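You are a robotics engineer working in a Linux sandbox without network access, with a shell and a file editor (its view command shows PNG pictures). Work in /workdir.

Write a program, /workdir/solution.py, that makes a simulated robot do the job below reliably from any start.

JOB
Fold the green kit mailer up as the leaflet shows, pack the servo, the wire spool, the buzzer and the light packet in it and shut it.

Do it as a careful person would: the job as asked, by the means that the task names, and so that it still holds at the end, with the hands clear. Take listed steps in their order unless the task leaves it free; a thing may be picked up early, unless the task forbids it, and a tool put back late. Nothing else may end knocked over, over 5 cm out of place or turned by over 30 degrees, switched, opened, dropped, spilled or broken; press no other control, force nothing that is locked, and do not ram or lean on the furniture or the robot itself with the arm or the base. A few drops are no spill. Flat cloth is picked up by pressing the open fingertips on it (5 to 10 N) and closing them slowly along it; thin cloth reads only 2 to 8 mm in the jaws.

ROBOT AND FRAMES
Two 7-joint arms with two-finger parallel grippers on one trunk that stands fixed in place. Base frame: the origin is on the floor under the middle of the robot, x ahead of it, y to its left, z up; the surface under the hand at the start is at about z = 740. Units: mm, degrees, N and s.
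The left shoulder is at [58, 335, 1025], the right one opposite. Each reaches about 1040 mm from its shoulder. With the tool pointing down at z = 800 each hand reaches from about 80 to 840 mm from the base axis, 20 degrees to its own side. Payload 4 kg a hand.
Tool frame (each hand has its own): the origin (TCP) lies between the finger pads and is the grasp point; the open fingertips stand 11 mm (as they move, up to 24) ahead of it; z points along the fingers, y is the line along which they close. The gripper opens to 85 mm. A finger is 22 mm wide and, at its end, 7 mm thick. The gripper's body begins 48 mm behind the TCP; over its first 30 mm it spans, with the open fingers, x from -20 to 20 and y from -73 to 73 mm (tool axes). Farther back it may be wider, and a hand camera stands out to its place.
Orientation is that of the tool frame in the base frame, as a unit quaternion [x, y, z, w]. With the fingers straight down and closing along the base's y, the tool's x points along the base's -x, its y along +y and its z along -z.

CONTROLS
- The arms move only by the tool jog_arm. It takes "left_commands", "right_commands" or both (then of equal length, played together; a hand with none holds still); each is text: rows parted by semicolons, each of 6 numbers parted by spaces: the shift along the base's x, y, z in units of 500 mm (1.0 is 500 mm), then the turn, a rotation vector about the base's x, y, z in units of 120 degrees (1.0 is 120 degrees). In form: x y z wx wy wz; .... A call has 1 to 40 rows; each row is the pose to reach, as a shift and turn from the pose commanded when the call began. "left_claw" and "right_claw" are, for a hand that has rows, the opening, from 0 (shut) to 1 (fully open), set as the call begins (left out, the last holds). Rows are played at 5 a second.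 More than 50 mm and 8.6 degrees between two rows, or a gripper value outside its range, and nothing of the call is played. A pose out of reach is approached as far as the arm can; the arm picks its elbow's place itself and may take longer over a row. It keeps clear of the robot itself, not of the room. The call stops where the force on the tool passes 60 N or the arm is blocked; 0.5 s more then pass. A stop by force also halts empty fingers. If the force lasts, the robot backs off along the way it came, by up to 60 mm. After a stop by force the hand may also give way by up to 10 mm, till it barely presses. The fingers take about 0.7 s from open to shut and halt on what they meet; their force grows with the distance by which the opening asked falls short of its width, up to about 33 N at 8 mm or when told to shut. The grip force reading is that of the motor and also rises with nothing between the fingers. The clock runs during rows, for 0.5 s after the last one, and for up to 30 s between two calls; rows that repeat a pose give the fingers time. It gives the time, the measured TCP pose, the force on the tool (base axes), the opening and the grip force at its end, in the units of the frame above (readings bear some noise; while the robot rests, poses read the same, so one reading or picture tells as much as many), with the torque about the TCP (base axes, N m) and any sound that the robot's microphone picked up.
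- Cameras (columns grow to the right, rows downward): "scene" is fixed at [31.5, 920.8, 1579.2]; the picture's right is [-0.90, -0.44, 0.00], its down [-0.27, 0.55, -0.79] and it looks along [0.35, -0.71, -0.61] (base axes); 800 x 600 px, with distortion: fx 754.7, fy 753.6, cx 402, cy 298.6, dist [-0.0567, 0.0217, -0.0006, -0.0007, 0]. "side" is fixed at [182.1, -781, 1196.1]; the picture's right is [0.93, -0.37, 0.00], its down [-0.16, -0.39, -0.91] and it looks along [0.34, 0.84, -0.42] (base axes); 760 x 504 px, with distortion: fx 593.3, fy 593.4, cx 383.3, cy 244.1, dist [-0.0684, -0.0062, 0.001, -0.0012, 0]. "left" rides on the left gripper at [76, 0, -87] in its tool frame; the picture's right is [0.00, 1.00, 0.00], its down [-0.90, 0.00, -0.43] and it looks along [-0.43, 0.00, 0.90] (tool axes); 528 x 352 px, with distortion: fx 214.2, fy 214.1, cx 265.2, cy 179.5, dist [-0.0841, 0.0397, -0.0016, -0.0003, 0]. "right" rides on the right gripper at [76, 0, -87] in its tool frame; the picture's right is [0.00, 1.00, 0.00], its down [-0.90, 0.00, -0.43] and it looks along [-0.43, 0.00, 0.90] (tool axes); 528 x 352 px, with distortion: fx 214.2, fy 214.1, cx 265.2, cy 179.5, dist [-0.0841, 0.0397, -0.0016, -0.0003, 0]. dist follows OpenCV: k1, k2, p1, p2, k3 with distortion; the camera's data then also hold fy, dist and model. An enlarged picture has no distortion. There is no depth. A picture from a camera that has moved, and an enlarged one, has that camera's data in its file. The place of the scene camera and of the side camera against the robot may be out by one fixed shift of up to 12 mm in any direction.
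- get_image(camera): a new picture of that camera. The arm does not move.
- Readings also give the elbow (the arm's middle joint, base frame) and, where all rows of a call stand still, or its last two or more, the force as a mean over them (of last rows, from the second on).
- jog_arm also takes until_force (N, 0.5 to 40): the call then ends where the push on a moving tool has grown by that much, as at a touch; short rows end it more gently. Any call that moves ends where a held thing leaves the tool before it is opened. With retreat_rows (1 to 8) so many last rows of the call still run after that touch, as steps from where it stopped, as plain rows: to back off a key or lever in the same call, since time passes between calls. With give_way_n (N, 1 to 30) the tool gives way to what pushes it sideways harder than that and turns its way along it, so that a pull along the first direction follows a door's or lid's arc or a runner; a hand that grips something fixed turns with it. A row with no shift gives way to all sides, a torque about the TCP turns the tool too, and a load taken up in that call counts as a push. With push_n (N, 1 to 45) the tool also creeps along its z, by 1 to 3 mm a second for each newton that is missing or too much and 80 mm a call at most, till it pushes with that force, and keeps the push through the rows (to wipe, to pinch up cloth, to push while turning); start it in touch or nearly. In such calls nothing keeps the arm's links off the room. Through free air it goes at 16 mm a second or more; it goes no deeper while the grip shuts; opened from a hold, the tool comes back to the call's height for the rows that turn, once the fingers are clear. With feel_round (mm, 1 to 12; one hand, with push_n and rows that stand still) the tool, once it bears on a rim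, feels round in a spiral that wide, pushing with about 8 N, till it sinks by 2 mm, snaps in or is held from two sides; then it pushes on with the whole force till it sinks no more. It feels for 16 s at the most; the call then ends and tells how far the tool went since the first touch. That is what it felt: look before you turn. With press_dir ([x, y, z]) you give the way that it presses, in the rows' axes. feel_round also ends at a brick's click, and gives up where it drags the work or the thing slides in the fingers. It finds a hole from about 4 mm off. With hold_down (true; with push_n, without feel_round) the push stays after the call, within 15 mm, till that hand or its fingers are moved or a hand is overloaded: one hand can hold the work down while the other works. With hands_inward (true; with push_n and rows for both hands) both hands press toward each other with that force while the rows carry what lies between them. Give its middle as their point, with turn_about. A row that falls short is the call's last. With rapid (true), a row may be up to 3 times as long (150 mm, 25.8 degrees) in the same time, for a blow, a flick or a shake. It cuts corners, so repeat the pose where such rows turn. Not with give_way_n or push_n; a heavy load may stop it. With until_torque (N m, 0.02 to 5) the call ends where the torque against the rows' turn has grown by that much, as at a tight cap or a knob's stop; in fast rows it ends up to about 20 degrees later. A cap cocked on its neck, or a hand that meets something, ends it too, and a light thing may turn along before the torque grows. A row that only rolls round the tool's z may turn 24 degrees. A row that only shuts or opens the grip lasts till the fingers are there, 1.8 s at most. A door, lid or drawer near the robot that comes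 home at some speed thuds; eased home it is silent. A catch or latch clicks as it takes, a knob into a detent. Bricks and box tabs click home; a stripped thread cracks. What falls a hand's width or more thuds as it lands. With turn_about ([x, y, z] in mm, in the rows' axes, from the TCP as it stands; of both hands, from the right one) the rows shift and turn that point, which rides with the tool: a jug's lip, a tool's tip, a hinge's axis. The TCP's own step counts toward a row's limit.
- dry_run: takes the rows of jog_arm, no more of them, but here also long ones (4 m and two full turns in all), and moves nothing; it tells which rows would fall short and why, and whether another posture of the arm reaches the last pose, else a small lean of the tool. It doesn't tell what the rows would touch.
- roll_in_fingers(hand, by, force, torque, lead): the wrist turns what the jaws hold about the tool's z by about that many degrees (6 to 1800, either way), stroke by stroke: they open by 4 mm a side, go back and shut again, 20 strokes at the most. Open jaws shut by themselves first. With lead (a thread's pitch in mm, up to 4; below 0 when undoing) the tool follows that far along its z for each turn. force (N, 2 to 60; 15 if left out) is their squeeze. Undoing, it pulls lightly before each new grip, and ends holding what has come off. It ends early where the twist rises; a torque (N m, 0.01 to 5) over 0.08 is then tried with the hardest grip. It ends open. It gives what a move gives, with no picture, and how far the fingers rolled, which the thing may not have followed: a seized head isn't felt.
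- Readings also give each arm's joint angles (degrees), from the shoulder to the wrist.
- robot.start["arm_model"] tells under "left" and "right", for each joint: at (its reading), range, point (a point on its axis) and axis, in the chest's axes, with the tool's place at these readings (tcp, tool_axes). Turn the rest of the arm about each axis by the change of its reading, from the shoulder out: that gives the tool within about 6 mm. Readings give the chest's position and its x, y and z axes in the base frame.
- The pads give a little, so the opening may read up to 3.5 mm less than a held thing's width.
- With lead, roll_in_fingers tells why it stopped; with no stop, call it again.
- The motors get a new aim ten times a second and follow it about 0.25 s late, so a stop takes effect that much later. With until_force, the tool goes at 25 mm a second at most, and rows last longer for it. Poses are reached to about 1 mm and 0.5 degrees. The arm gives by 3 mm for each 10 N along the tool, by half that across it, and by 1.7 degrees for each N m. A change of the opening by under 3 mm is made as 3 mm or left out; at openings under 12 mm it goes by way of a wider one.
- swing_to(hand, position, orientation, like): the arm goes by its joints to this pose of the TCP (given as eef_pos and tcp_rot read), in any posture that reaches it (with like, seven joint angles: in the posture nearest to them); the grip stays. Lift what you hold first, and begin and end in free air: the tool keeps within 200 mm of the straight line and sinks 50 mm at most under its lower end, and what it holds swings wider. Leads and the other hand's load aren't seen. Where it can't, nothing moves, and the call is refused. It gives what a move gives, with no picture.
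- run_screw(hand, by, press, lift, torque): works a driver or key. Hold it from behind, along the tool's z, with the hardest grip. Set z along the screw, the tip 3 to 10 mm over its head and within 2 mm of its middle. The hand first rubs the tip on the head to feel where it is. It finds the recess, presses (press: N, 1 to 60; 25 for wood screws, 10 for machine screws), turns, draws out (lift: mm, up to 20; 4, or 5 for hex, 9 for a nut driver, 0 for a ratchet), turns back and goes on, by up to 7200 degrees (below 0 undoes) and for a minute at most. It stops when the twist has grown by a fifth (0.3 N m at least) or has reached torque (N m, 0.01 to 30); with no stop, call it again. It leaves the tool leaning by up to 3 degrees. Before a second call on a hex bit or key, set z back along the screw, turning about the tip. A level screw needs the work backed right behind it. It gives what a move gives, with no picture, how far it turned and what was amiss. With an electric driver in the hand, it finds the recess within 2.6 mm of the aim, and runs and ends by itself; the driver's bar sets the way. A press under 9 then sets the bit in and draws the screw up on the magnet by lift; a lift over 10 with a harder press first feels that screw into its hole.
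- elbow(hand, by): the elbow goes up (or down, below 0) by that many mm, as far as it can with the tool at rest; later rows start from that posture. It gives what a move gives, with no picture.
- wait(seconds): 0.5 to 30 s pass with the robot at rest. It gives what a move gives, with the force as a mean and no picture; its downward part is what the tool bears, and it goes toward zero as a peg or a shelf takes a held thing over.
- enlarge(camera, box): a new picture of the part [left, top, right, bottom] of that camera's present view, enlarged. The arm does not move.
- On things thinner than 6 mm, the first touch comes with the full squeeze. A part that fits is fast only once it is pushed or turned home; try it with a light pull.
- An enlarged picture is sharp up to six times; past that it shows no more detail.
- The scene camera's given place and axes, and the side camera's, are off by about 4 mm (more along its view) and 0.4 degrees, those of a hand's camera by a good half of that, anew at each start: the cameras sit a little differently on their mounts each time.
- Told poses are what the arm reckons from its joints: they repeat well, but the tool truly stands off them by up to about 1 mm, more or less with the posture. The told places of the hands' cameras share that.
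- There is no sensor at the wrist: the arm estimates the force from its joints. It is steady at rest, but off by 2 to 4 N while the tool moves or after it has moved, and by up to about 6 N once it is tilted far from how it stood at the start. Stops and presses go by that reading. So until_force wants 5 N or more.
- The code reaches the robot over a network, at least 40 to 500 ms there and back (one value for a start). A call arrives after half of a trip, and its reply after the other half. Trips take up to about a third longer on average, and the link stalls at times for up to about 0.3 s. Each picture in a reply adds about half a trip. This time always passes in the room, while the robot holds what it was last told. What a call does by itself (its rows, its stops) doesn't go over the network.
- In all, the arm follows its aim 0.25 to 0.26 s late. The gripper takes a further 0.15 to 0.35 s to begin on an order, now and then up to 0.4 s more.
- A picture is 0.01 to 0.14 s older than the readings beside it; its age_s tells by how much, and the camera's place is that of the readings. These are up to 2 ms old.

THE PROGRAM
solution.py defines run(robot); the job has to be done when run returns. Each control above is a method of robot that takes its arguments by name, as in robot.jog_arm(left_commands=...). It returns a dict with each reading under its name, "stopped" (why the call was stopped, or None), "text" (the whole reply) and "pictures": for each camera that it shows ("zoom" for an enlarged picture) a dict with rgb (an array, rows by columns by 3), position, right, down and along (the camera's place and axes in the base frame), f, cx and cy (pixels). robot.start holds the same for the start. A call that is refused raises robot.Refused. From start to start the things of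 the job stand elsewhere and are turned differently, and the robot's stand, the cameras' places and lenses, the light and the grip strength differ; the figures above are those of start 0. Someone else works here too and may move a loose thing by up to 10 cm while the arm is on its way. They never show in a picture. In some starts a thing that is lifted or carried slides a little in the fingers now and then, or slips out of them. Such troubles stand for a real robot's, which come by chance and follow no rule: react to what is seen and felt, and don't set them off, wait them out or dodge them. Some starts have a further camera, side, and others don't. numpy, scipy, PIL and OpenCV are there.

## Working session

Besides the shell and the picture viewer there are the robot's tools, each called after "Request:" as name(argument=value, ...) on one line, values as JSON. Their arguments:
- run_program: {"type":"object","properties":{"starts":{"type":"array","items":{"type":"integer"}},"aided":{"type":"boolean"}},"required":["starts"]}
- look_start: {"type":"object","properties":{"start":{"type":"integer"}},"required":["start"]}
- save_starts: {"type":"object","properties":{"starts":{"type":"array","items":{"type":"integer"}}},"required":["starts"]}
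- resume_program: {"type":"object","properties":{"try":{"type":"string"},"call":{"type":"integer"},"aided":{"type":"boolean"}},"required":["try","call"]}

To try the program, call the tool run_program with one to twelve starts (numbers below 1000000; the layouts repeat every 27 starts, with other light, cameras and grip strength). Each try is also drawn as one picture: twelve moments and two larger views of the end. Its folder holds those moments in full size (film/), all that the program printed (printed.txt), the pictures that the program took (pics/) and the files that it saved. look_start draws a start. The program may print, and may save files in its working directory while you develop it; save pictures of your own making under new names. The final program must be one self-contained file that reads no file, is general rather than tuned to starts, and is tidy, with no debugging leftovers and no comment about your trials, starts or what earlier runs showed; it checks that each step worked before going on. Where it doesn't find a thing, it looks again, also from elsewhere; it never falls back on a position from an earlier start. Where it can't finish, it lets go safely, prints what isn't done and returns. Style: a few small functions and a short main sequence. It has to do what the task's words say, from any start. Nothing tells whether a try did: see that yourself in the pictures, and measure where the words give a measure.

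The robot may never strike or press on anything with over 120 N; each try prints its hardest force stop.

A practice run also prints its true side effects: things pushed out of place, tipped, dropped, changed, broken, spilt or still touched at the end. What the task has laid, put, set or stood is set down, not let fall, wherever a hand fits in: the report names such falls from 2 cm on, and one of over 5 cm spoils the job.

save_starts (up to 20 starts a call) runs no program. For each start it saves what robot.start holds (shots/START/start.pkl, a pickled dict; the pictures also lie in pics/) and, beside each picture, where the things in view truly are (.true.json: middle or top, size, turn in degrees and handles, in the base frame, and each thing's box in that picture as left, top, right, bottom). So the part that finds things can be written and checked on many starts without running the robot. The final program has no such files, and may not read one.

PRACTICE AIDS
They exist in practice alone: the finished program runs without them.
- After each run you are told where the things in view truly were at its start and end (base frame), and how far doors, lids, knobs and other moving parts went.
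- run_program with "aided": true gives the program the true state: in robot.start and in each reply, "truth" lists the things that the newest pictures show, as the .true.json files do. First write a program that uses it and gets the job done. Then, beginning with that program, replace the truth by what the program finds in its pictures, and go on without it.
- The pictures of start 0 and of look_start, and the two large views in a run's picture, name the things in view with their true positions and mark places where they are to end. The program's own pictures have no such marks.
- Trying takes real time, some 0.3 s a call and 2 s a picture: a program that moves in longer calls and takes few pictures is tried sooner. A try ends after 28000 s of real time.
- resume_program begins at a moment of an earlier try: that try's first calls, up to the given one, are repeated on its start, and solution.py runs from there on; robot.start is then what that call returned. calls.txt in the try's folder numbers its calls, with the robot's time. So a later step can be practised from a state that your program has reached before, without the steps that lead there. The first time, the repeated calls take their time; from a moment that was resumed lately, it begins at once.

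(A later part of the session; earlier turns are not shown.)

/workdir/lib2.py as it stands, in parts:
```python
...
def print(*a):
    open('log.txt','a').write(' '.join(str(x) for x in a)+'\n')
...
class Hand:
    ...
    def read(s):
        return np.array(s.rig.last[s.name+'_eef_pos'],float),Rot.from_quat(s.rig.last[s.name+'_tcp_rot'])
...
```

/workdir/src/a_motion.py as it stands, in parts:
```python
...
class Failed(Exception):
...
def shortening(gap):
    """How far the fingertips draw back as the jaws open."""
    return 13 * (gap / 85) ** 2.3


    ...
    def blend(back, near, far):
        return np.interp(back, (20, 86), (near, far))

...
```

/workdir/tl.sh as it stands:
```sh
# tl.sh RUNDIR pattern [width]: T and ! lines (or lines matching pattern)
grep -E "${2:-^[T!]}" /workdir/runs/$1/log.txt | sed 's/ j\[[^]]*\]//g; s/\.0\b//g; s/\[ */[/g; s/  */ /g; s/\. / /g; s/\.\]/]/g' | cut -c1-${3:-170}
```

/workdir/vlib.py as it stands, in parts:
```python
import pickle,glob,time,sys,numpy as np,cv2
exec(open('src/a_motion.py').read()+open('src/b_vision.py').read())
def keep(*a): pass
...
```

```bash
cd /workdir && sed -n 401,760p src/c_steps.py; cat src/dev.py
```

```text
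    for tilt in 15, -15:
        rig.go({hand: way(hand, tilt) for hand in rig.hands}, gap=0, fast=True)
        rig.overview += [look(hand) for hand in rig.hands]


def spot_anywhere(rig, part):
    return spot(rig, rig.overview, part, vec(500, 0), (290, 590))


def calibrate(rig):
    """Find how the hands' cameras sit on their mounts, from views of the flat blank from opposite sides."""
    fit(rig, rig.overview, MOUNTS)
    rig.place, views = vec(np.clip(rig.state['x'], 360, 430), np.clip(rig.state['y'], -50, 50), 0), []
    for pose in (100, 150, 260, 180, 0, 0), (100, 150, 120, 180, 0, 0), (-10, 150, 120, 0, 0, 0):
        rig.go({hand: [vec(*pose)] * 3 for hand in rig.hands}, fast=True)
        views += [look(hand) for hand in rig.hands]
    fit(rig, rig.overview + views, MOUNTS, least=0.6)


def find_all(rig):
    for hand in rig.hands:
        if hand.reading('joint angles')[6] < 0:
            hand.swing(ELBOW_OUT, (vec(480, 260 * hand.side, 1020), DOWN))
    survey(rig)
    calibrate(rig)
    return all([spot_anywhere(rig, part) for part in rig.parts])


def walls_up(rig):
    return rig.state['back'] > 45


def in_box(rig, part):
    return walls_up(rig) and np.all(abs(rig.to_box(part.place)[:2]) < [HINGE, 95])


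def find(hand, part):
    """Look for the part where it was last, in the box, and then all over the table."""
    rig = hand.rig
    u, w, _ = rig.to_box(part.place) * [1, hand.side, 1]
    stands = [(vec(u, w, 130, 0, 0, 0), part.place, 130)]
    if walls_up(rig) and w < 220:
        stands = [(vec(min(u, 0), max(w, 150), 130, 0, 0, 0), part.place, 130), (LOOK_IN, rig.place, 80)]
    for pose, centre, radius in stands[::-1 if in_box(rig, part) else 1]:
        travel(hand, pose, 0 if pose is LOOK_IN else 85, pose[2])
        if spot(rig, [look(hand)], part, centre, radius):
            return
    park(hand)
    survey(rig)
    seen = spot_anywhere(rig, part)
    park(*rig.hands)
    raise Failed('the %s %s' % (part.name, 'has moved' if seen else 'is not seen'))


def grip_pose(point, yaw, tilt):
    """Pose with the jaws along `yaw` and the hand tilted about that line."""
    angles = (about('z', yaw) * about('y', tilt)).as_euler('zyx', degrees=True)
    return np.r_[point, yaw + (angles[0] - yaw + 180) % 360 - 180, -angles[2], angles[1]]


def clear_of_box(pose, gap):
    x, y, z = tool_axes(pose[3:])
    balls = np.array(finger_balls(gap) + WRIST_BALLS)
    centres = pose[:3] + balls[:, :3] @ [x, y, -z]
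    return all(np.all(np.linalg.norm(centres - np.clip(centres, low, high), axis=1) > balls[:, 3])
               for low, high in OBSTACLES)


def plan_grip(hand, part, any_way, near=60):
    """The grip that the part is packed with, or else any in reach, as (pose, tilt, width); or None.

    Of the two ways round, the one whose yaw is nearer to `near` is taken.
    """
    rig = hand.rig
    point, inside = rig.to_box(part.place) * [1, hand.side, 1], in_box(rig, part)
    along = hand.side * (part.yaw - rig.place[2]) + 90
    ways = [(yaw, part.length) for yaw in (0, 90, 45, 135)] if part.round else [(along, part.length)]
    ways += [(along + 90, part.width)] * (any_way and not part.round)
    for tilt in (0, 14, -14, 24, -24, 35, -35) if any_way else [part.tilt]:
        for yaw, width in ways:
            low = 4 + 11 * abs(sin(tilt)) - shortening(width) + CARD * inside
            pose = grip_pose(point + UP * low, near + (yaw - near + 90) % 180 - 90, tilt)
            if inside:
                free = abs(pose[3]) < 30 and abs(point[1]) < 46 and point[0] < 20 - part.tilt
            else:
                free = not walls_up(rig) or clear_of_box(pose, width + 20)
            if free and hand.reaches(pose):
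                return pose, tilt, width
    return None


def grasp(hand, part, any_way):
    """Close the fingers on a part, after a last look from close by. Returns the grip as from `plan_grip`."""
    def short_of(pose, distance):
        return pose - np.r_[tool_axes(pose[3:])[2] * distance, 0, 0, 0]

    rig = hand.rig
    inside, grip = in_box(rig, part), plan_grip(hand, part, any_way)
    if not grip:
        raise Failed('the %s cannot be gripped where it lies' % part.name)
    travel(hand, short_of(grip[0], 60), grip[2] + (12 if inside else 20), 110)
    if not inside:
        expected = part.place
        if not spot(rig, [look(hand)], part, expected, 130, 0.16) or np.linalg.norm(part.place - expected) > 15:
            raise Failed('the %s has moved' % part.name)
        closer = plan_grip(hand, part, any_way, grip[0][3])
        grip = closer if closer and closer[1:] == grip[1:] else grip
    hand.go(*[short_of(grip[0], distance) for distance in (42, 22, 9, 0, 0)])
    hand.go(*[grip[0]] * 4, gap=part.width - 18)
    if not part.width - 10 < hand.gap() < grip[2] + 8:
        raise Failed('the fingers missed the %s' % part.name)
    return grip


def carry(hand, part, target, any_way=False):
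    """Pick a part up and set it down at `target` (u, w) with the jaws along w.

    The part travels low, and rises only to pass the rim of the box.
    """
    rig = hand.rig
    outside, inwards = not in_box(rig, part), target[1] < 95
    start, tilt, _ = grasp(hand, part, any_way)
    low, least = 38, part.width - 10
    end = grip_pose(vec(*target, start[2] + CARD * (outside and inwards) + 0.3), 0, tilt)
    over = np.r_[(end[:3] - tool_axes(end[3:])[2] * 20 * inwards)[:2], 78 if inwards and outside else low, end[3:]]
    way = [vec(start[0], max(start[1], 220), low)] * int(outside and walls_up(rig))
    if inwards and outside:
        way += [np.r_[over[0], max(start[1], 220), low, end[3:]], vec(over[0], 185, low), vec(over[0], 165, over[2])]
    kept = hand.go(start[:3] + UP * 10, vec(*start[:2], low), *way, over, over, carrying=least)
    kept = kept and hand.go(end[:3] + UP * 25, end[:3] + UP * 8, end, end, carrying=least)
    now = hand.pose()
    part.place = rig.to_base(now[:3] * [1, hand.side, 0])
    hand.go(now, now, now, gap=hand.gap() + 9)
    hand.go(now[:3] + UP * 25, vec(*(over if kept else now)[:2], max(110, now[2] + 25)))
    note(rig, part.name)  #dev
    if not kept:
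        raise Failed('the %s slipped' % part.name)


def set_aside(hand, part):
    """Move a part to a bare spot beside the mailer."""
    rig = hand.rig
    view = [view for view in rig.overview if view.name == hand.name][-1]

    def cost(place):
        patch = cv2.GaussianBlur(view.plan(view.rgb, rig.state, place, 48, 0), (0, 0), 3)
        crowded = any(np.linalg.norm(other.place - place) < 95 for other in rig.parts if other is not part)
        return np.ptp(patch, axis=(0, 1)).max() / view.white + crowded + np.linalg.norm(place - part.place) / 1500

    place = min((vec(x, y * hand.side, TABLE) for x in range(470, 651, 30) for y in (355, 395, 435)), key=cost)
    carry(hand, part, rig.to_box(place)[:2] * [1, hand.side], any_way=True)


def nearer_hand(rig, part):
    return rig.left if part.place[1] > 0 else rig.right


def make_room(rig, part):
    """Move a part out of the space that the mailer and the hands need."""
    def out_of_the_way():
        x, y, _ = part.place
        return abs(y) > (320 if x < 600 else 230) and plan_grip(hand, part, False)

    hand = nearer_hand(rig, part)
    if not out_of_the_way():
        find(hand, part)
        set_aside(hand, part)
        find(hand, part)
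    return out_of_the_way()


def square(rig):
    """Slide the flat blank to where both hands reach its walls.

    The finger that pries the front wall must land on the table, or else pass well outside its edge.
    """
    rig.place, edge = vec(*[rig.state[key] for key in PLACE]), table_edge(rig, rig.overview[:2])
    log('E', 0, 'edge', edge)  #dev
    return slide(rig, np.clip(edge + (146 if edge < 260 else 84), 325, 440), 0, 150)


def pack(rig, part):
    """Put a part in its place in the box, and see from above that it lies there."""
    let_go(rig)
    rig.expect(False, front=90, back=90)
    hand = nearer_hand(rig, part)
    see(hand)
    find(hand, part)
    if not in_box(rig, part) and not plan_grip(hand, part, False):
        set_aside(hand, part)
        find(hand, part)
    carry(hand, part, vec(*part.target) * [1, hand.side])
    find(hand, part)
    park(hand)
    return np.all(abs(rig.to_box(part.place)[:2] - part.target) < [6, 12])


# ---------------------------------------------------------------- the lid

def pinch_front(hand):
    """Take hold of the front wall, so that the box cannot turn."""
    grip = vec(-HINGE - 1.5, 4, 38, 90, 10, 0)
    hand.go(np.r_[PARK, grip[3:]], grip + [0, 20, 122, 0, 0, 0], gap=30, fast=True)
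    hand.go(grip[:3] + [0, 8, 45], grip, grip)
    hand.go(*[grip] * 4, gap=0)
    hand.go(*[grip[:3] - UP * 6] * 2)


def work_lid(hand):
    """See to it that the other hand presses on top of a side wall, clear of the lid, and look at the mailer."""
    rig, other = hand.rig, hand.rig.other(hand)
    if rig.holder is not other:
        see(*rig.hands)
        press(other, pad_at(vec(-15, 97, 66), (0, 30, 0), 85, -OUT), 13, 85, 130)
        rig.holder = other
        see_held(hand)


def lid_point(lean, along=LID):
    """A point on the lid when it leans forward of upright by `lean`."""
    return vec(HINGE - along * sin(lean), 0, CARD / 2 + WALL + along * cos(lean))


def fold_wing(hand):
    rig, holder = hand.rig, hand.rig.other(hand)
    see(*rig.hands)
    pinch_front(holder)
    see_held(hand)
    hand.expect(wing=92)
    sweep(hand, lid_point(rig.state['lid'], 46) + OUT * 86.5, 1, -8, 168, 4)
    park(hand)
    holder.go(*[holder.pose()] * 3, gap=30)
    holder.go(*withdraw(holder, 140))
    park(holder)
    see(*rig.hands)
    return hand.angle('wing') > 75


def crease_flap(hand):
    """Pinch the tuck flap from above and bend it forward."""
    rig = hand.rig
    work_lid(hand)
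    start = rig.state['lid']

    def pinch(lean, flap, along=21):
        return np.r_[lid_point(lean) + vec(-along * sin(flap), 20, along * cos(flap)), 90, 0, -flap]

    high = pinch(start, start, 85)
    hand.go(vec(*PARK[:2], high[2]), np.r_[high[0], 200, high[2:]], high, high, gap=45, fast=True)
    hand.go(pinch(start, start, 45), pinch(start, start))
    hand.go(*[pinch(start, start)] * 4, gap=0)
    bend = [pinch(start + (-18 - start) * part, start + (62 - start) * part) for part in np.linspace(0, 1, 12)]
    hand.go(*bend)
    note(rig, 'creased')  #dev
    hand.go(*[pinch(-18 + 12 * part, 62 - 24 * part) for part in np.linspace(0, 1, 4)])
    clear = pinch(-6, 38, 85)
    hand.go(*[pinch(-6, 38)] * 3, clear, np.r_[clear[:5], 0], gap=45)
    park(hand)
    rig.expect(flap=41)
    see(hand)
    return rig.state['flap'] > 25


def shut_lid(hand):
    """Steer the flap in behind the front wall with one finger; the other finger then presses the lid home."""
    rig, gap, w = hand.rig, 50, 20
    work_lid(hand)
    lean, flap = rig.state['lid'], rig.state['flap']

    def on_flap(lean, flap, out=0):
        heading = lean + flap
        tilt = np.interp(heading, (35, 105, 140, 165), (15, 0, -12, -16))
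        normal = vec(cos(heading), 0, sin(heading))
        out += CARD / 2 + 7 * max(0, sin(90 - tilt - heading))
        point = lid_point(lean) + 38 * vec(-sin(heading), 0, cos(heading)) + normal * out + OUT * w
        return pad_at(point, (90, 0, tilt), gap, -AHEAD)

    def on_lid(lean, along, tilt):
        point = lid_point(lean, along) + vec(cos(lean), 0, sin(lean)) * CARD / 2 + OUT * w
        return pad_at(point, (90, 0, tilt), gap, AHEAD)

    high = on_flap(lean, flap, 10) + np.r_[UP * 50, 0, 0, 0]
    hand.go(vec(*PARK[:2], high[2]), np.r_[high[0], 200, high[2:]], high, high, gap=gap, fast=True)
    hand.go(on_flap(lean, flap, 10), on_flap(lean, flap), on_flap(lean + 8, 60), on_flap(18, 84), step=8)
    note(rig, 'shutting')  #dev
    for angles in (34, 100), (46, 109), (53, 112), (59, 111), (64, 108):
        firm = on_flap(*angles) - np.r_[hand.give()[0], np.zeros(5)]
        hand.go(firm, firm, step=6)
        note(rig, 'shutting')  #dev
    peek(rig)  #dev
    hand.go(on_lid(70, 66, -10), on_lid(78, 78, 0), step=5)
    note(rig, 'entered')  #dev
    hand.go(on_lid(85, 84, 0), on_lid(95, 85, 0), on_lid(95, 85, 0), step=5)
    note(rig, 'pressed')  #dev
    peek(rig)  #dev
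    rig.wait(10)
    hand.go(*withdraw(hand, 120))
    park(hand)
    let_go(rig)
    rig.wait(5)
    rig.expect(lid=90, flap=88)
    see(*rig.hands)
    peek(rig)  #dev
    return rig.state['lid'] > 84


# ---------------------------------------------------------------- the job

def attempt(rig, step, *arguments):
    """Make a step until its own check says that it has worked."""
    for _ in range(6):
        try:
            if step(*arguments):
                return True
            log('!', '%.0f' % rig.reply['time_s'], 'CHECK FAILED', step.__name__)  #dev
        except (Failed, rig.robot.Refused) as trouble:
            print('Trouble:', trouble)
            log('!', '%.0f' % rig.reply['time_s'], 'TROUBLE', step.__name__, trouble)  #dev
            retreat(rig)
    return False


def run(robot):
    rig = Rig(robot)
    begin(rig)  #dev
    left, right = rig.hands
    steps = [
        ('find the mailer and the parts', find_all, rig),
        *[('move the %s aside' % part.name, make_room, rig, part) for part in rig.parts],
        ('square the blank', square, rig),
        ('raise the front wall', raise_front, rig),
        ('raise the back wall', raise_back, rig),
        ('centre the mailer', centre, rig),
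        *[('fold the %s ears in' % hand.name, fold_ears, hand) for hand in (right, left)],
        *[('raise the %s side' % hand.name, raise_side, hand) for hand in (left, right)],
        *[('roll the %s side in' % hand.name, roll_side, hand) for hand in (right, left)],
        *[('pack the %s' % part.name, pack, rig, part) for part in rig.parts],
        *[('bend the %s wing' % hand.name, fold_wing, hand) for hand in (left, right)],
        ('bend the tuck flap', crease_flap, right),
        ('shut the lid', shut_lid, right),
    ]
    steps = select(rig, steps)  #dev
    for number, (what, step, *arguments) in enumerate(steps):
        checkpoint(rig, what)  #dev
        if not attempt(rig, step, *arguments):
            retreat(rig)
            print('Not done:', '; '.join(name for name, *_ in steps[number:]))
            return
    print('The mailer is folded, packed and shut.')
import pickle, time, sys
def log(*a): open('log.txt','a').write(' '.join(str(x) for x in a)+'\n')
def trace(rig, rows, stopped):
    f=sys._getframe(2)
    while f.f_code.co_name=='go': f=f.f_back
    extra=[l for l in rig.reply['text'].split('\n') if not l.startswith(('left_','right_','chest','time_s')) and 'joints allow' not in l and 'stops so far' not in l and l.strip()]
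    big=any(np.linalg.norm(h.give())>3 and h.force()<4 for h in rows)
    log('!' if extra or big else '.','%.0f'%rig.reply['time_s'],f.f_code.co_name,*['%s %s F%s e%s g%.0f j%s'%(h.name[0],' '.join('%.1f'%x if i<3 else '%.0f'%x for i,x in enumerate(h.pose(True))),
        np.round(rig.turn.inv().apply(h.reading('force'))*[1,h.side,1]).astype(int),np.round(h.give(),1),h.gap(),np.round(h.reading('joint angles')).astype(int)) for h in rows],*[e[:200] for e in extra])
ABB={'FW':'front','BW':'back','L':'lid','TF':'flap',**{s+a:n+p for s,n in (('L','left_'),('R','right_')) for a,p in (('FE','front_ear'),('BE','back_ear'),('LW','wing'),('OW','outer_wall'),('WT','wall_top'),('IW','inner_wall'))}}
FRESH={}; NOW=[0]; CALLS=[0]
def truth(reply):
    fresh={}
    for t in reply.get('truth') or []:
        n=t['name']
        if n=='green kit mailer': fresh['box']=t
        elif n.startswith('green') and 'now' in t: fresh[''.join(w[0] for w in n.split()[3:]).upper()]=t['now']
        elif n in ('servo','wire spool','buzzer','light packet'): fresh[n]=t
    return fresh
def note(rig, name=''):
    f=truth(rig.reply); o=[]
    for k,t in f.items():
        if k=='box': o.insert(0,'box %d %d yaw %d'%(*t['centre'][:2],t['yaw']+90)+(' tilt %d'%t['tilt'] if t['tilt'] else ''))
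        elif k in ABB:
            if abs(t)>2: o.append('%s %.0f'%(k,t))
        elif k==name or abs(rig.to_box(t['centre'])[1])<120: o.append('%s(%d %d %d)'%(k[:3],*rig.to_box(t['centre'])))
    if o: log('T','%.0f'%rig.reply['time_s'],name,':','; '.join(o))
COUNT=[0]
def keep(rig, name, reply, key=None):
    COUNT[0]+=1; p=dict(reply['pictures'][key or name]); fresh=truth(reply)
    if rig.reply['time_s']-NOW[0]>0.1: FRESH.clear()
    FRESH.update(fresh); NOW[0]=rig.reply['time_s']
    f=sys._getframe(1); names=[]
    while f: names.append(f.f_code.co_name); f=f.f_back
    step=names[names.index('attempt')-1] if 'attempt' in names else 'x'
    n='s%03d_%s_%s'%(COUNT[0],step,name[0])
    cv2.imwrite(n+'.jpg',p['rgb'][:,:,::-1])
    if not key: pickle.dump(dict(pic=p,truth=fresh,state=dict(rig.state),loose=set(rig.loose),tool={h.name:(h.measured()[0],h.measured()[1].as_matrix(),h.gap()) for h in rig.hands}),open(n+'.pkl','wb'))
def compare(rig, st, share):
    b=FRESH.get('box'); o='s%03d q%.2f (%.1f %.1f %.1f)'%(COUNT[0],share,st['x'],st['y'],st['yaw'])
    if b: o+=' err(%.1f %.1f %.1f)'%(st['x']-b['centre'][0],st['y']-b['centre'][1],st['yaw']-b['yaw']-90)
    o+=''.join(' %s%.0f'%(k,st[n])+('[%.0f]'%FRESH[k] if k in FRESH and abs(FRESH[k]-st[n])>3 else '') for k,n in ABB.items() if n in rig.loose)
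    if sys._getframe(2).f_code.co_name=='calibrate': o+=' mounts '+str(np.round([st[k] for k in MOUNTS],2))
    log('V','%.0f'%NOW[0],o)
def compare_part(part, likeness, place, yaw):
    t=FRESH.get(part.name); o='s%03d %s %.2f'%(COUNT[0],part.name[:3],likeness)
    if likeness:
        o+=' (%.0f %.0f %d)'%(*place[:2],yaw)
        if t: o+=' err%s'%np.round(place[:2]-t['centre'][:2],1)+('' if part.round else ' %d'%((yaw-t['yaw']+90)%180-90))
    log('P','%.0f'%NOW[0],o)
CAMS={}
def peek(rig, name='peek'):
    cam='side' if 'side' in CAMS else 'scene'
    if cam not in CAMS: return
    p=CAMS[cam]
    d=rig.to_base(vec(0,0,70))-p['position']; z=d@p['along']; u=p['cx']+p['f']*(d@p['right'])/z; v=p['cy']+p['f']*(d@p['down'])/z; w=190*p['f']/z; H,W=p['rgb'].shape[:2]
    box=[int(max(0,u-w)),int(max(0,v-w*H/W)),int(min(W,u+w)),int(min(H,v+w*H/W))]
    if box[2]-box[0]>30 and box[3]-box[1]>30: keep(rig,name,rig.robot.enlarge(camera=cam,box=box),'zoom')
class Counted:
    def __init__(s,r): s.r=r; s.Refused=r.Refused; s.start=r.start
    def __getattr__(s,n):
        def call(**k):
            CALLS[0]+=1; return getattr(s.r,n)(**k)
        return call
def begin(rig):
    CAMS.update(rig.robot.start.get('pictures') or {}); rig.robot=Counted(rig.robot)
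def checkpoint(rig, what):
    log('S','%.0f'%rig.reply['time_s'],'call',CALLS[0],what)
    pickle.dump(dict(state=rig.state,loose=rig.loose,place=rig.place,holder=rig.holder and rig.holder.name,clicks=[h.clicks for h in rig.hands],parts=[(p.place,p.yaw) for p in rig.parts],
        hands=[(h.aim[0],h.aim[1].as_quat(),h.yaw) for h in rig.hands],cams={k:{**{a:p[a] for a in ('position','right','down','along','f','cx','cy')},'rgb':p['rgb'].shape} for k,p in CAMS.items()}),open('c%03d.ck'%CALLS[0],'wb'))
def select(rig, steps): return steps
```

```bash
cd /workdir && cat > final.sh <<'E'
cd /workdir
python3 - <<'P'
import re
parts=[open('src/%s.py'%n).read() for n in ('a_motion','b_vision','c_steps')]
text='\n\n\n'.join('\n'.join(l for l in p.split('\n') if not l.endswith('#dev')).strip('\n') for p in parts)+'\n'
open('solution.py','w').write(text)
print(len(text.split('\n')),'lines; longest',max(map(len,text.split('\n'))))
P
python3 -m pyflakes solution.py; grep -n -E "dev|log\(|note\(|open\(|truth|pickle" solution.py; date
E
chmod +x final.sh; ./final.sh; cat fake2.py | head -40; ls runs | tail -3; cat tl.sh; ./tl.sh 050 '^!.*(CHECK|TROUBLE)' 140
```

```text
1290 lines; longest 123
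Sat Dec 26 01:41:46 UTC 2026
import sys,os,numpy as np,cv2,json,glob
from fake import Fake,R
os.system('rm -rf /tmp/fk; mkdir /tmp/fk'); os.chdir('/tmp/fk'); sys.path.insert(0,'/workdir'); import solution as S
class F(Fake):
    def __init__(s,n):
        super().__init__(n); s.T={t['name']:t for t in s.start['truth']}; s.st['truth']=[]; s.held={}; s.first=True
        s.P={p.name:[np.array(s.T[p.name]['centre'][:2]),s.T[p.name]['yaw'],p] for p in S.kit()}
    def jog_arm(s,**k):
        super().jog_arm(**k)
        for h in ('left','right'):
            Rm=R.from_quat(s.st[h+'_tcp_rot']); tip=s.st[h+'_eef_pos']+Rm.apply([0,0,20])
            if h+'_claw' in k:
                s.held.pop(h,None)
                for n,(c,y,p) in s.P.items():
                    if np.linalg.norm(c-tip[:2])<12 and tip[2]<760 and k[h+'_claw']*85<p.length: s.held[h]=n; s.st[h+'_finger_gap']=p.length
            if h in s.held:
                y=Rm.apply([0,1,0]); s.P[s.held[h]][:2]=tip[:2],np.degrees(np.arctan2(y[1],y[0]))
        return dict(s.st)
    def get_image(s,camera):
        rig=RIG[0]; Rm=R.from_quat(s.st[camera+'_tcp_rot']); p=dict(s.start['pictures'][camera],dist=np.zeros(5))
        p.update(position=s.st[camera+'_eef_pos']+Rm.apply([76,0,-87]),right=Rm.apply([0,1,0]),down=Rm.apply([-.9027,0,-.4303]),along=Rm.apply([-.4303,0,.9027]),rgb=np.full((352,528,3),170,'u1'))
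        v=S.View(rig,camera,p); st={**rig.state,**dict.fromkeys(S.MOUNTS,0)}
        if not s.slid(): b=s.T['green kit mailer']; st.update(x=b['centre'][0],y=b['centre'][1],yaw=b['yaw']+90)
        im=np.full((352*4,528*4,3),170,'u1'); im[v.draw(st,4)]=(40,90,55)
        for n,(c,yaw,q) in s.P.items():
            y,x=np.mgrid[-40:40:.25,-40:40:.25]; m=q.pattern(x,y); X=np.c_[x[m]*S.cos(yaw)-y[m]*S.sin(yaw)+c[0],x[m]*S.sin(yaw)+y[m]*S.cos(yaw)+c[1],x[m]*0+740+q.height]
            u=((v.project(X,st)+.5)*4).astype(int); u=u[(u>0).all(1)&(u<[2110,1406]).all(1)]
            for d in (0,1):
              for e in (0,1): im[u[:,1]+d,u[:,0]+e]={'servo':(40,70,165),'wire spool':(200,35,30),'buzzer':(35,35,35),'light packet':(200,165,40)}[n]
        p['rgb']=cv2.resize(im,(528,352),interpolation=cv2.INTER_AREA); s.calls+=1
        return dict(s.st,pictures={camera:p})
    def slid(s): return RIG[0].state['y']==0 and s.calls>6 or getattr(s,'sl',0)
RIG=[]; b=S.begin
S.begin=lambda rig:(RIG.append(rig),b(rig))
sl=S.slide
def slide(rig,*a): f.sl=1; return sl(rig,*a)
S.slide=slide
f=F(int(sys.argv[1])); S.run(f); print(f.st['time_s'],f.calls)
050_start42
050_start44
050_start45
# tl.sh RUNDIR pattern [width]: T and ! lines (or lines matching pattern)
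grep -E "${2:-^[T!]}" /workdir/runs/$1/log.txt | sed 's/ j\[[^]]*\]//g; s/\.0\b//g; s/\[ */[/g; s/  */ /g; s/\. / /g; s/\.\]/]/g' | cut -c1-${3:-170}
python3.13: No module named pyflakes
grep: /workdir/runs/050/log.txt: No such file or directory
```

```bash
cd /workdir && for d in runs/050_*; do echo "== $d"; ./tl.sh $(basename $d) '^!.*(CHECK|TROUBLE)' 140; done; python3 - <<'P'
import ast,re
src=open('solution.py').read(); t=ast.parse(src)
names=[n.name for n in ast.walk(t) if isinstance(n,(ast.FunctionDef,ast.ClassDef))]
names+=[x.id for n in t.body if isinstance(n,ast.Assign) for tt in n.targets for x in ast.walk(tt) if isinstance(x,ast.Name)]
for n in set(names):
    if len(re.findall(r'\b%s\b'%n,src))<2: print('unused',n)
for i,l in enumerate(src.split('\n'),1):
    if len(l)>120: print(i,len(l),l)
P
```

```text
== runs/050_start29
== runs/050_start31
== runs/050_start32
! 663 TROUBLE pack the servo slipped
== runs/050_start33
! 105 CHECK FAILED square
! 623 TROUBLE pack the servo has moved
== runs/050_start35
! 109 CHECK FAILED square
! 617 TROUBLE pack the servo slipped
== runs/050_start36
! 670 TROUBLE pack the buzzer slipped
! 711 TROUBLE pack the buzzer slipped
== runs/050_start38
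== runs/050_start39
! 64 TROUBLE make_room the fingers missed the buzzer
== runs/050_start41
== runs/050_start42
! 45 CHECK FAILED square
== runs/050_start44
! 536 TROUBLE pack the fingers missed the servo
== runs/050_start45
! 52 TROUBLE make_room the light packet slipped
unused run
74 123     return [(0, side * blend(back, gap / 2 + 3, gap / 6 + 42), back + blend(back, shortening(gap), 0), blend(back, 15, 26))
```

View /workdir/start0/pics/000_scene.png

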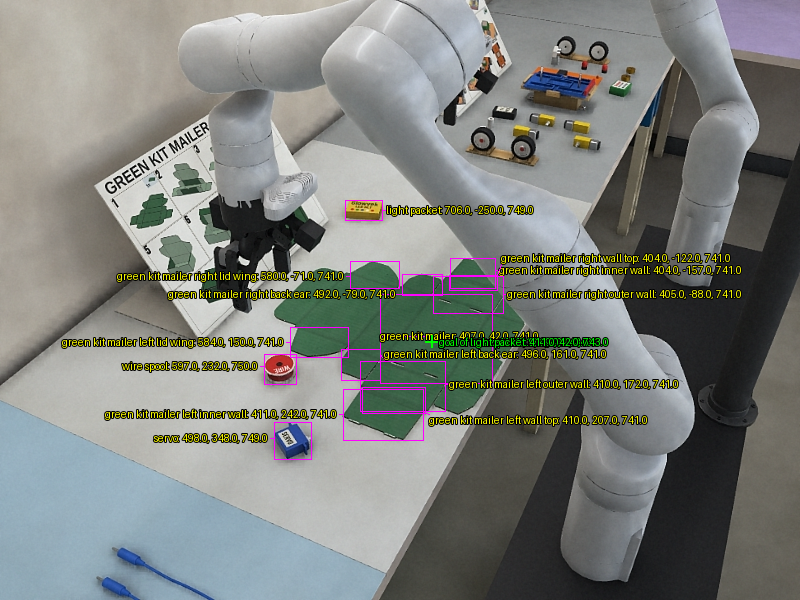

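```bash
cd /workdir && python3 - <<'P'
f='src/a_motion.py'; s=open(f).read()
old="""    return [(0, side * blend(back, gap / 2 + 3, gap / 6 + 42), back + blend(back, shortening(gap), 0), blend(back, 15, 26))
            for side in (-1, 1) for back in range(12, 90, 8)]
"""
new="""    return [(0, side * blend(back, gap / 2 + 3, gap / 6 + 42), back + blend(back, shortening(gap), 0),
             blend(back, 15, 26)) for side in (-1, 1) for back in range(12, 90, 8)]
"""
assert old in s; open(f,'w').write(s.replace(old,new))
P
sed -i 's/python3 -m pyflakes solution.py; //' final.sh; ./final.sh
sed -e 's/^RIG=\[\]; b=S.begin/RIG=[]; b=S.find_all/' -e 's/^S.begin=.*/S.find_all=lambda rig:(RIG.append(rig),b(rig))[1]/' fake2.py > fake3.py; timeout 500 python3 fake3.py 24 | tail -5; cp solution.py old/final_v1.py
```

```text
1290 lines; longest 120
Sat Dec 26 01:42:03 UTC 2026
The mailer is folded, packed and shut.
705.4 321
```

Request:
run_program(starts=[108,127,128,129,130,131,132,134,109,112,115,120])

```text
start 108: the program ran to its end; ended at 938 s after 347 calls; force stops 0; side effects: none; picture: runs/051_start108/film.png
truly, at the start (base frame, mm): green kit mailer middle [407.0, 42.0, 741.0], turned -91.0 degrees; servo middle [498.0, 348.0, 749.0], turned 148.0 degrees; green kit mailer inside top [411.0, 42.0, 743.0], turned -91.0 degrees; wire spool middle [597.0, 232.0, 750.0], turned 51.0 degrees; buzzer middle [467.0, -369.0, 748.0], turned 72.0 degrees; light packet middle [706.0, -250.0, 749.0], turned -162.0 degrees; green kit mailer left inner wall middle [411.0, 242.0, 741.0], turned to 0.0 degrees (shut 90.0, open 0.0); green kit mailer left back ear middle [496.0, 161.0, 741.0], turned to 0.0 degrees (shut 90.0, open 0.0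); green kit mailer left wall top middle [410.0, 207.0, 741.0], turned to 0.0 degrees (shut 90.0, open 0.0); green kit mailer left lid wing middle [584.0, 150.0, 741.0], turned to 0.0 degrees (shut 90.0, open 0.0); green kit mailer right back ear middle [492.0, -79.0, 741.0], turned to 0.0 degrees (shut 90.0, open 0.0); green kit mailer left outer wall middle [410.0, 172.0, 741.0], turned to -0.0 degrees (shut 90.0, open 0.0); green kit mailer right inner wall middle [404.0, -157.0, 741.0], turned to 0.0 degrees (shut 90.0, open 0.0); green kit mailer right wall top middle [404.0, -122.0, 741.0], turned to 0.0 degrees (shut 90.0, open 0.0); green kit mailer right lid wing middle [580.0, -71.0, 741.0], turned to 0.0 degrees (shut 90.0, open 0.0); green kit mailer right outer wall middle [405.0, -88.0, 741.0], turned to -0.0 degrees (shut 90.0, open 0.0)
truly, at the end (base frame, mm): green kit mailer middle [452.0, -7.0, 741.0], turned -90.0 degrees; servo middle [480.0, -41.0, 752.0], turned 91.0 degrees; green kit mailer inside top [456.0, -7.0, 743.0], turned -90.0 degrees; wire spool middle [480.0, 22.0, 753.0], turned 48.0 degrees; buzzer middle [431.0, 40.0, 751.0], turned 71.0 degrees; light packet middle [425.0, -29.0, 752.0], turned -91.0 degrees; green kit mailer left wall top middle [452.0, 89.0, 804.0], turned to 94.5 degrees (shut 90.0, open 0.0); green kit mailer right wall top middle [451.0, -102.0, 805.0], turned to 84.5 degrees (shut 90.0, open 0.0); green kit mailer left outer wall middle [452.0, 92.0, 773.0], turned to 89.6 degrees (shut 90.0, open 0.0); green kit mailer right outer wall middle [451.0, -105.0, 773.0], turned to 89.6 degrees (shut 90.0, open 0.0); green kit mailer left front ear middle [420.0, 89.0, 772.0], turned to 89.5 degrees (shut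 90.0, open 0.0); green kit mailer left inner wall middle [452.0, 85.0, 773.0], turned to 84.9 degrees (shut 90.0, open 0.0); green kit mailer left lid wing middle [453.0, 80.0, 779.0], turned to 92.0 degrees (shut 90.0, open 0.0); green kit mailer right front ear middle [419.0, -102.0, 772.0], turned to 89.5 degrees (shut 90.0, open 0.0); green kit mailer right inner wall middle [451.0, -98.0, 774.0], turned to 94.8 degrees (shut 90.0, open 0.0); green kit mailer left back ear middle [483.0, 88.0, 771.0], turned to 89.5 degrees (shut 90.0, open 0.0)
truly, parts that move: green kit mailer left inner wall turns from 90 (shut) to 0 (open) degrees: 0 at the start, 0 to 97.8 on the way, 84.9 at the end; green kit mailer left back ear turns from 90 (shut) to 0 (open) degrees: 0 at the start, -69.2 to 144 on the way, 89.5 at the end; green kit mailer left wall top turns from 90 (shut) to 0 (open) degrees: 0 at the start, -0.6 to 98.6 on the way, 94.5 at the end; green kit mailer left lid wing turns from 90 (shut) to 0 (open) degrees: 0 at the start, 0 to 158.5 on the way, 92 at the end; green kit mailer right back ear turns from 90 (shut) to 0 (open) degrees: 0 at the start, -69.2 to 141.9 on the way, 89.5 at the end; green kit mailer left outer wall turns from 90 (shut) to 0 (open) degrees: -0 at the start, -0.1 to 90.4 on the way, 89.6 at the end; green kit mailer right inner wall turns from 90 (shut) to 0 (open) degrees: 0 at the start, 0 to 109.6 on the way, 94.8 at the end; green kit mailer right wall top turns from 90 (shut) to 0 (open) degrees: 0 at the start, -0.4 to 90.2 on the way, 84.5 at the end
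The mailer is folded, packed and shut.

start 127: the program ran to its end; ended at 886 s after 373 calls; force stops 0; side effects: none; picture: runs/051_start127/film.png
truly, at the start (base frame, mm): green kit mailer middle [311.0, 53.0, 741.0], turned -74.0 degrees; servo middle [404.0, 365.0, 749.0], turned 163.0 degrees; green kit mailer inside top [315.0, 55.0, 743.0], turned -74.0 degrees; wire spool middle [510.0, 294.0, 750.0], turned 137.0 degrees; buzzer middle [338.0, -268.0, 748.0], turned -65.0 degrees; light packet middle [513.0, -177.0, 749.0], turned -16.0 degrees; green kit mailer left lid wing middle [448.0, 208.0, 741.0], turned to 0.0 degrees (shut 90.0, open 0.0); rover wheel middle [485.0, -570.0, 773.0], turned 0.0 degrees; rover wheel middle [385.0, -570.0, 773.0], turned 0.0 degrees; green kit mailer right inner wall middle [367.0, -138.0, 741.0], turned to 0.0 degrees (shut 90.0, open 0.0); wheel cradle middle [435.0, -570.0, 745.0], turned -90.0 degrees; green kit mailer tuck flap middle [558.0, 125.0, 741.0], turned to -0.0 degrees (shut 90.0, open 0.0); green kit mailer left back ear middle [361.0, 193.0, 741.0], turned to 0.0 degrees (shut 90.0, open 0.0); green kit mailer right wall top middle [357.0, -105.0, 741.0], turned to 0.0 degrees (shut 90.0, open 0.0); blue plug middle [485.0, 650.0, 746.0], turned 85.0 degrees; green kit mailer lid middle [479.0, 102.0, 741.0], turned to -0.0 degrees (shut 90.0, open 0.0)
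truly, at the end (base frame, mm): green kit mailer middle [456.0, -10.0, 741.0], turned -89.0 degrees; servo middle [485.0, -42.0, 752.0], turned 93.0 degrees; green kit mailer inside top [460.0, -10.0, 743.0], turned -89.0 degrees; wire spool middle [483.0, 20.0, 753.0], turned 136.0 degrees; buzzer middle [434.0, 37.0, 751.0], turned -64.0 degrees; light packet middle [432.0, -32.0, 752.0], turned 91.0 degrees; green kit mailer right wall top middle [458.0, -105.0, 805.0], turned to 82.3 degrees (shut 90.0, open 0.0); green kit mailer left wall top middle [454.0, 85.0, 804.0], turned to 93.4 degrees (shut 90.0, open 0.0); green kit mailer right outer wall middle [458.0, -108.0, 773.0], turned to 89.6 degrees (shut 90.0, open 0.0); green kit mailer left outer wall middle [453.0, 89.0, 773.0], turned to 89.6 degrees (shut 90.0, open 0.0); green kit mailer right front ear middle [426.0, -106.0, 772.0], turned to 89.5 degrees (shut 90.0, open 0.0); green kit mailer right inner wall middle [458.0, -101.0, 774.0], turned to 97.0 degrees (shut 90.0, open 0.0); green kit mailer left front ear middle [422.0, 85.0, 772.0], turned to 89.5 degrees (shut 90.0, open 0.0); green kit mailer right lid wing middle [459.0, -96.0, 779.0], turned to 91.5 degrees (shut 90.0, open 0.0); green kit mailer left lid wing middle [455.0, 77.0, 779.0], turned to 90.3 degrees (shut 90.0, open 0.0); green kit mailer left inner wall middle [454.0, 82.0, 773.0], turned to 85.9 degrees (shut 90.0, open 0.0)
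truly, parts that move: green kit mailer left lid wing turns from 90 (shut) to 0 (open) degrees: 0 at the start, 0 to 155.8 on the way, 90.3 at the end; green kit mailer right inner wall turns from 90 (shut) to 0 (open) degrees: 0 at the start, 0 to 110.1 on the way, 97 at the end; green kit mailer tuck flap turns from 90 (shut) to 0 (open) degrees: -0 at the start, -0.1 to 110.7 on the way, 88.4 at the end; green kit mailer left back ear turns from 90 (shut) to 0 (open) degrees: 0 at the start, -61.4 to 143.6 on the way, 89.5 at the end; green kit mailer right wall top turns from 90 (shut) to 0 (open) degrees: 0 at the start, -0.3 to 83.6 on the way, 82.3 at the end; green kit mailer lid turns from 90 (shut) to 0 (open) degrees: -0 at the start, -13 to 91.2 on the way, 91.2 at the end; green kit mailer back wall turns from 90 (shut) to 0 (open) degrees: -0 at the start, -0 to 157.6 on the way, 91.1 at the end; green kit mailer left wall top turns from 90 (shut) to 0 (open) degrees: 0 at the start, -0.6 to 99 on the way, 93.4 at the end
Trouble: the fingers missed the buzzer
The mailer is folded, packed and shut.

start 128: the program ran to its end; ended at 864 s after 361 calls; force stops 0; side effects: none; picture: runs/051_start128/film.png
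truly, at the start (base frame, mm): green kit mailer middle [320.0, -31.0, 741.0], turned -80.0 degrees; servo middle [420.0, 325.0, 749.0], turned 137.0 degrees; green kit mailer inside top [324.0, -30.0, 743.0], turned -80.0 degrees; wire spool middle [404.0, 245.0, 750.0], turned 87.0 degrees; buzzer middle [477.0, -311.0, 748.0], turned -17.0 degrees; light packet middle [586.0, -235.0, 749.0], turned 16.0 degrees; green kit mailer right lid wing middle [511.0, -110.0, 741.0], turned to 0.0 degrees (shut 90.0, open 0.0); green kit mailer right back ear middle [426.0, -134.0, 741.0], turned to 0.0 degrees (shut 90.0, open 0.0); green kit mailer left lid wing middle [474.0, 108.0, 741.0], turned to 0.0 degrees (shut 90.0, open 0.0); green kit mailer right inner wall middle [354.0, -227.0, 741.0], turned to 0.0 degrees (shut 90.0, open 0.0); green kit mailer right wall top middle [348.0, -193.0, 741.0], turned to 0.0 degrees (shut 90.0, open 0.0); green kit mailer left back ear middle [385.0, 102.0, 741.0], turned to 0.0 degrees (shut 90.0, open 0.0); green kit mailer right outer wall middle [342.0, -159.0, 741.0], turned to -0.0 degrees (shut 90.0, open 0.0); green kit mailer lid middle [492.0, -1.0, 741.0], turned to -0.0 degrees (shut 90.0, open 0.0); green kit mailer back wall middle [407.0, -16.0, 741.0], turned to -0.0 degrees (shut 90.0, open 0.0); leaflet middle [752.0, 65.0, 873.0], turned -95.0 degrees
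truly, at the end (base frame, mm): green kit mailer middle [453.0, -5.0, 741.0], turned -90.0 degrees; servo middle [480.0, -39.0, 752.0], turned 90.0 degrees; green kit mailer inside top [457.0, -5.0, 743.0], turned -90.0 degrees; wire spool middle [479.0, 25.0, 753.0], turned 84.0 degrees; buzzer middle [432.0, 42.0, 751.0], turned -15.0 degrees; light packet middle [431.0, -27.0, 752.0], turned 90.0 degrees; green kit mailer right wall top middle [453.0, -100.0, 805.0], turned to 88.8 degrees (shut 90.0, open 0.0); green kit mailer left wall top middle [453.0, 90.0, 804.0], turned to 91.6 degrees (shut 90.0, open 0.0); green kit mailer right outer wall middle [453.0, -104.0, 773.0], turned to 89.6 degrees (shut 90.0, open 0.0); green kit mailer left outer wall middle [453.0, 94.0, 773.0], turned to 89.6 degrees (shut 90.0, open 0.0); green kit mailer right front ear middle [421.0, -100.0, 772.0], turned to 89.5 degrees (shut 90.0, open 0.0); green kit mailer right inner wall middle [453.0, -96.0, 774.0], turned to 90.6 degrees (shut 90.0, open 0.0); green kit mailer right lid wing middle [454.0, -91.0, 779.0], turned to 93.3 degrees (shut 90.0, open 0.0); green kit mailer right back ear middle [484.0, -100.0, 771.0], turned to 89.5 degrees (shut 90.0, open 0.0); green kit mailer left front ear middle [421.0, 90.0, 772.0], turned to 89.5 degrees (shut 90.0, open 0.0); green kit mailer left lid wing middle [454.0, 82.0, 779.0], turned to 89.9 degrees (shut 90.0, open 0.0)
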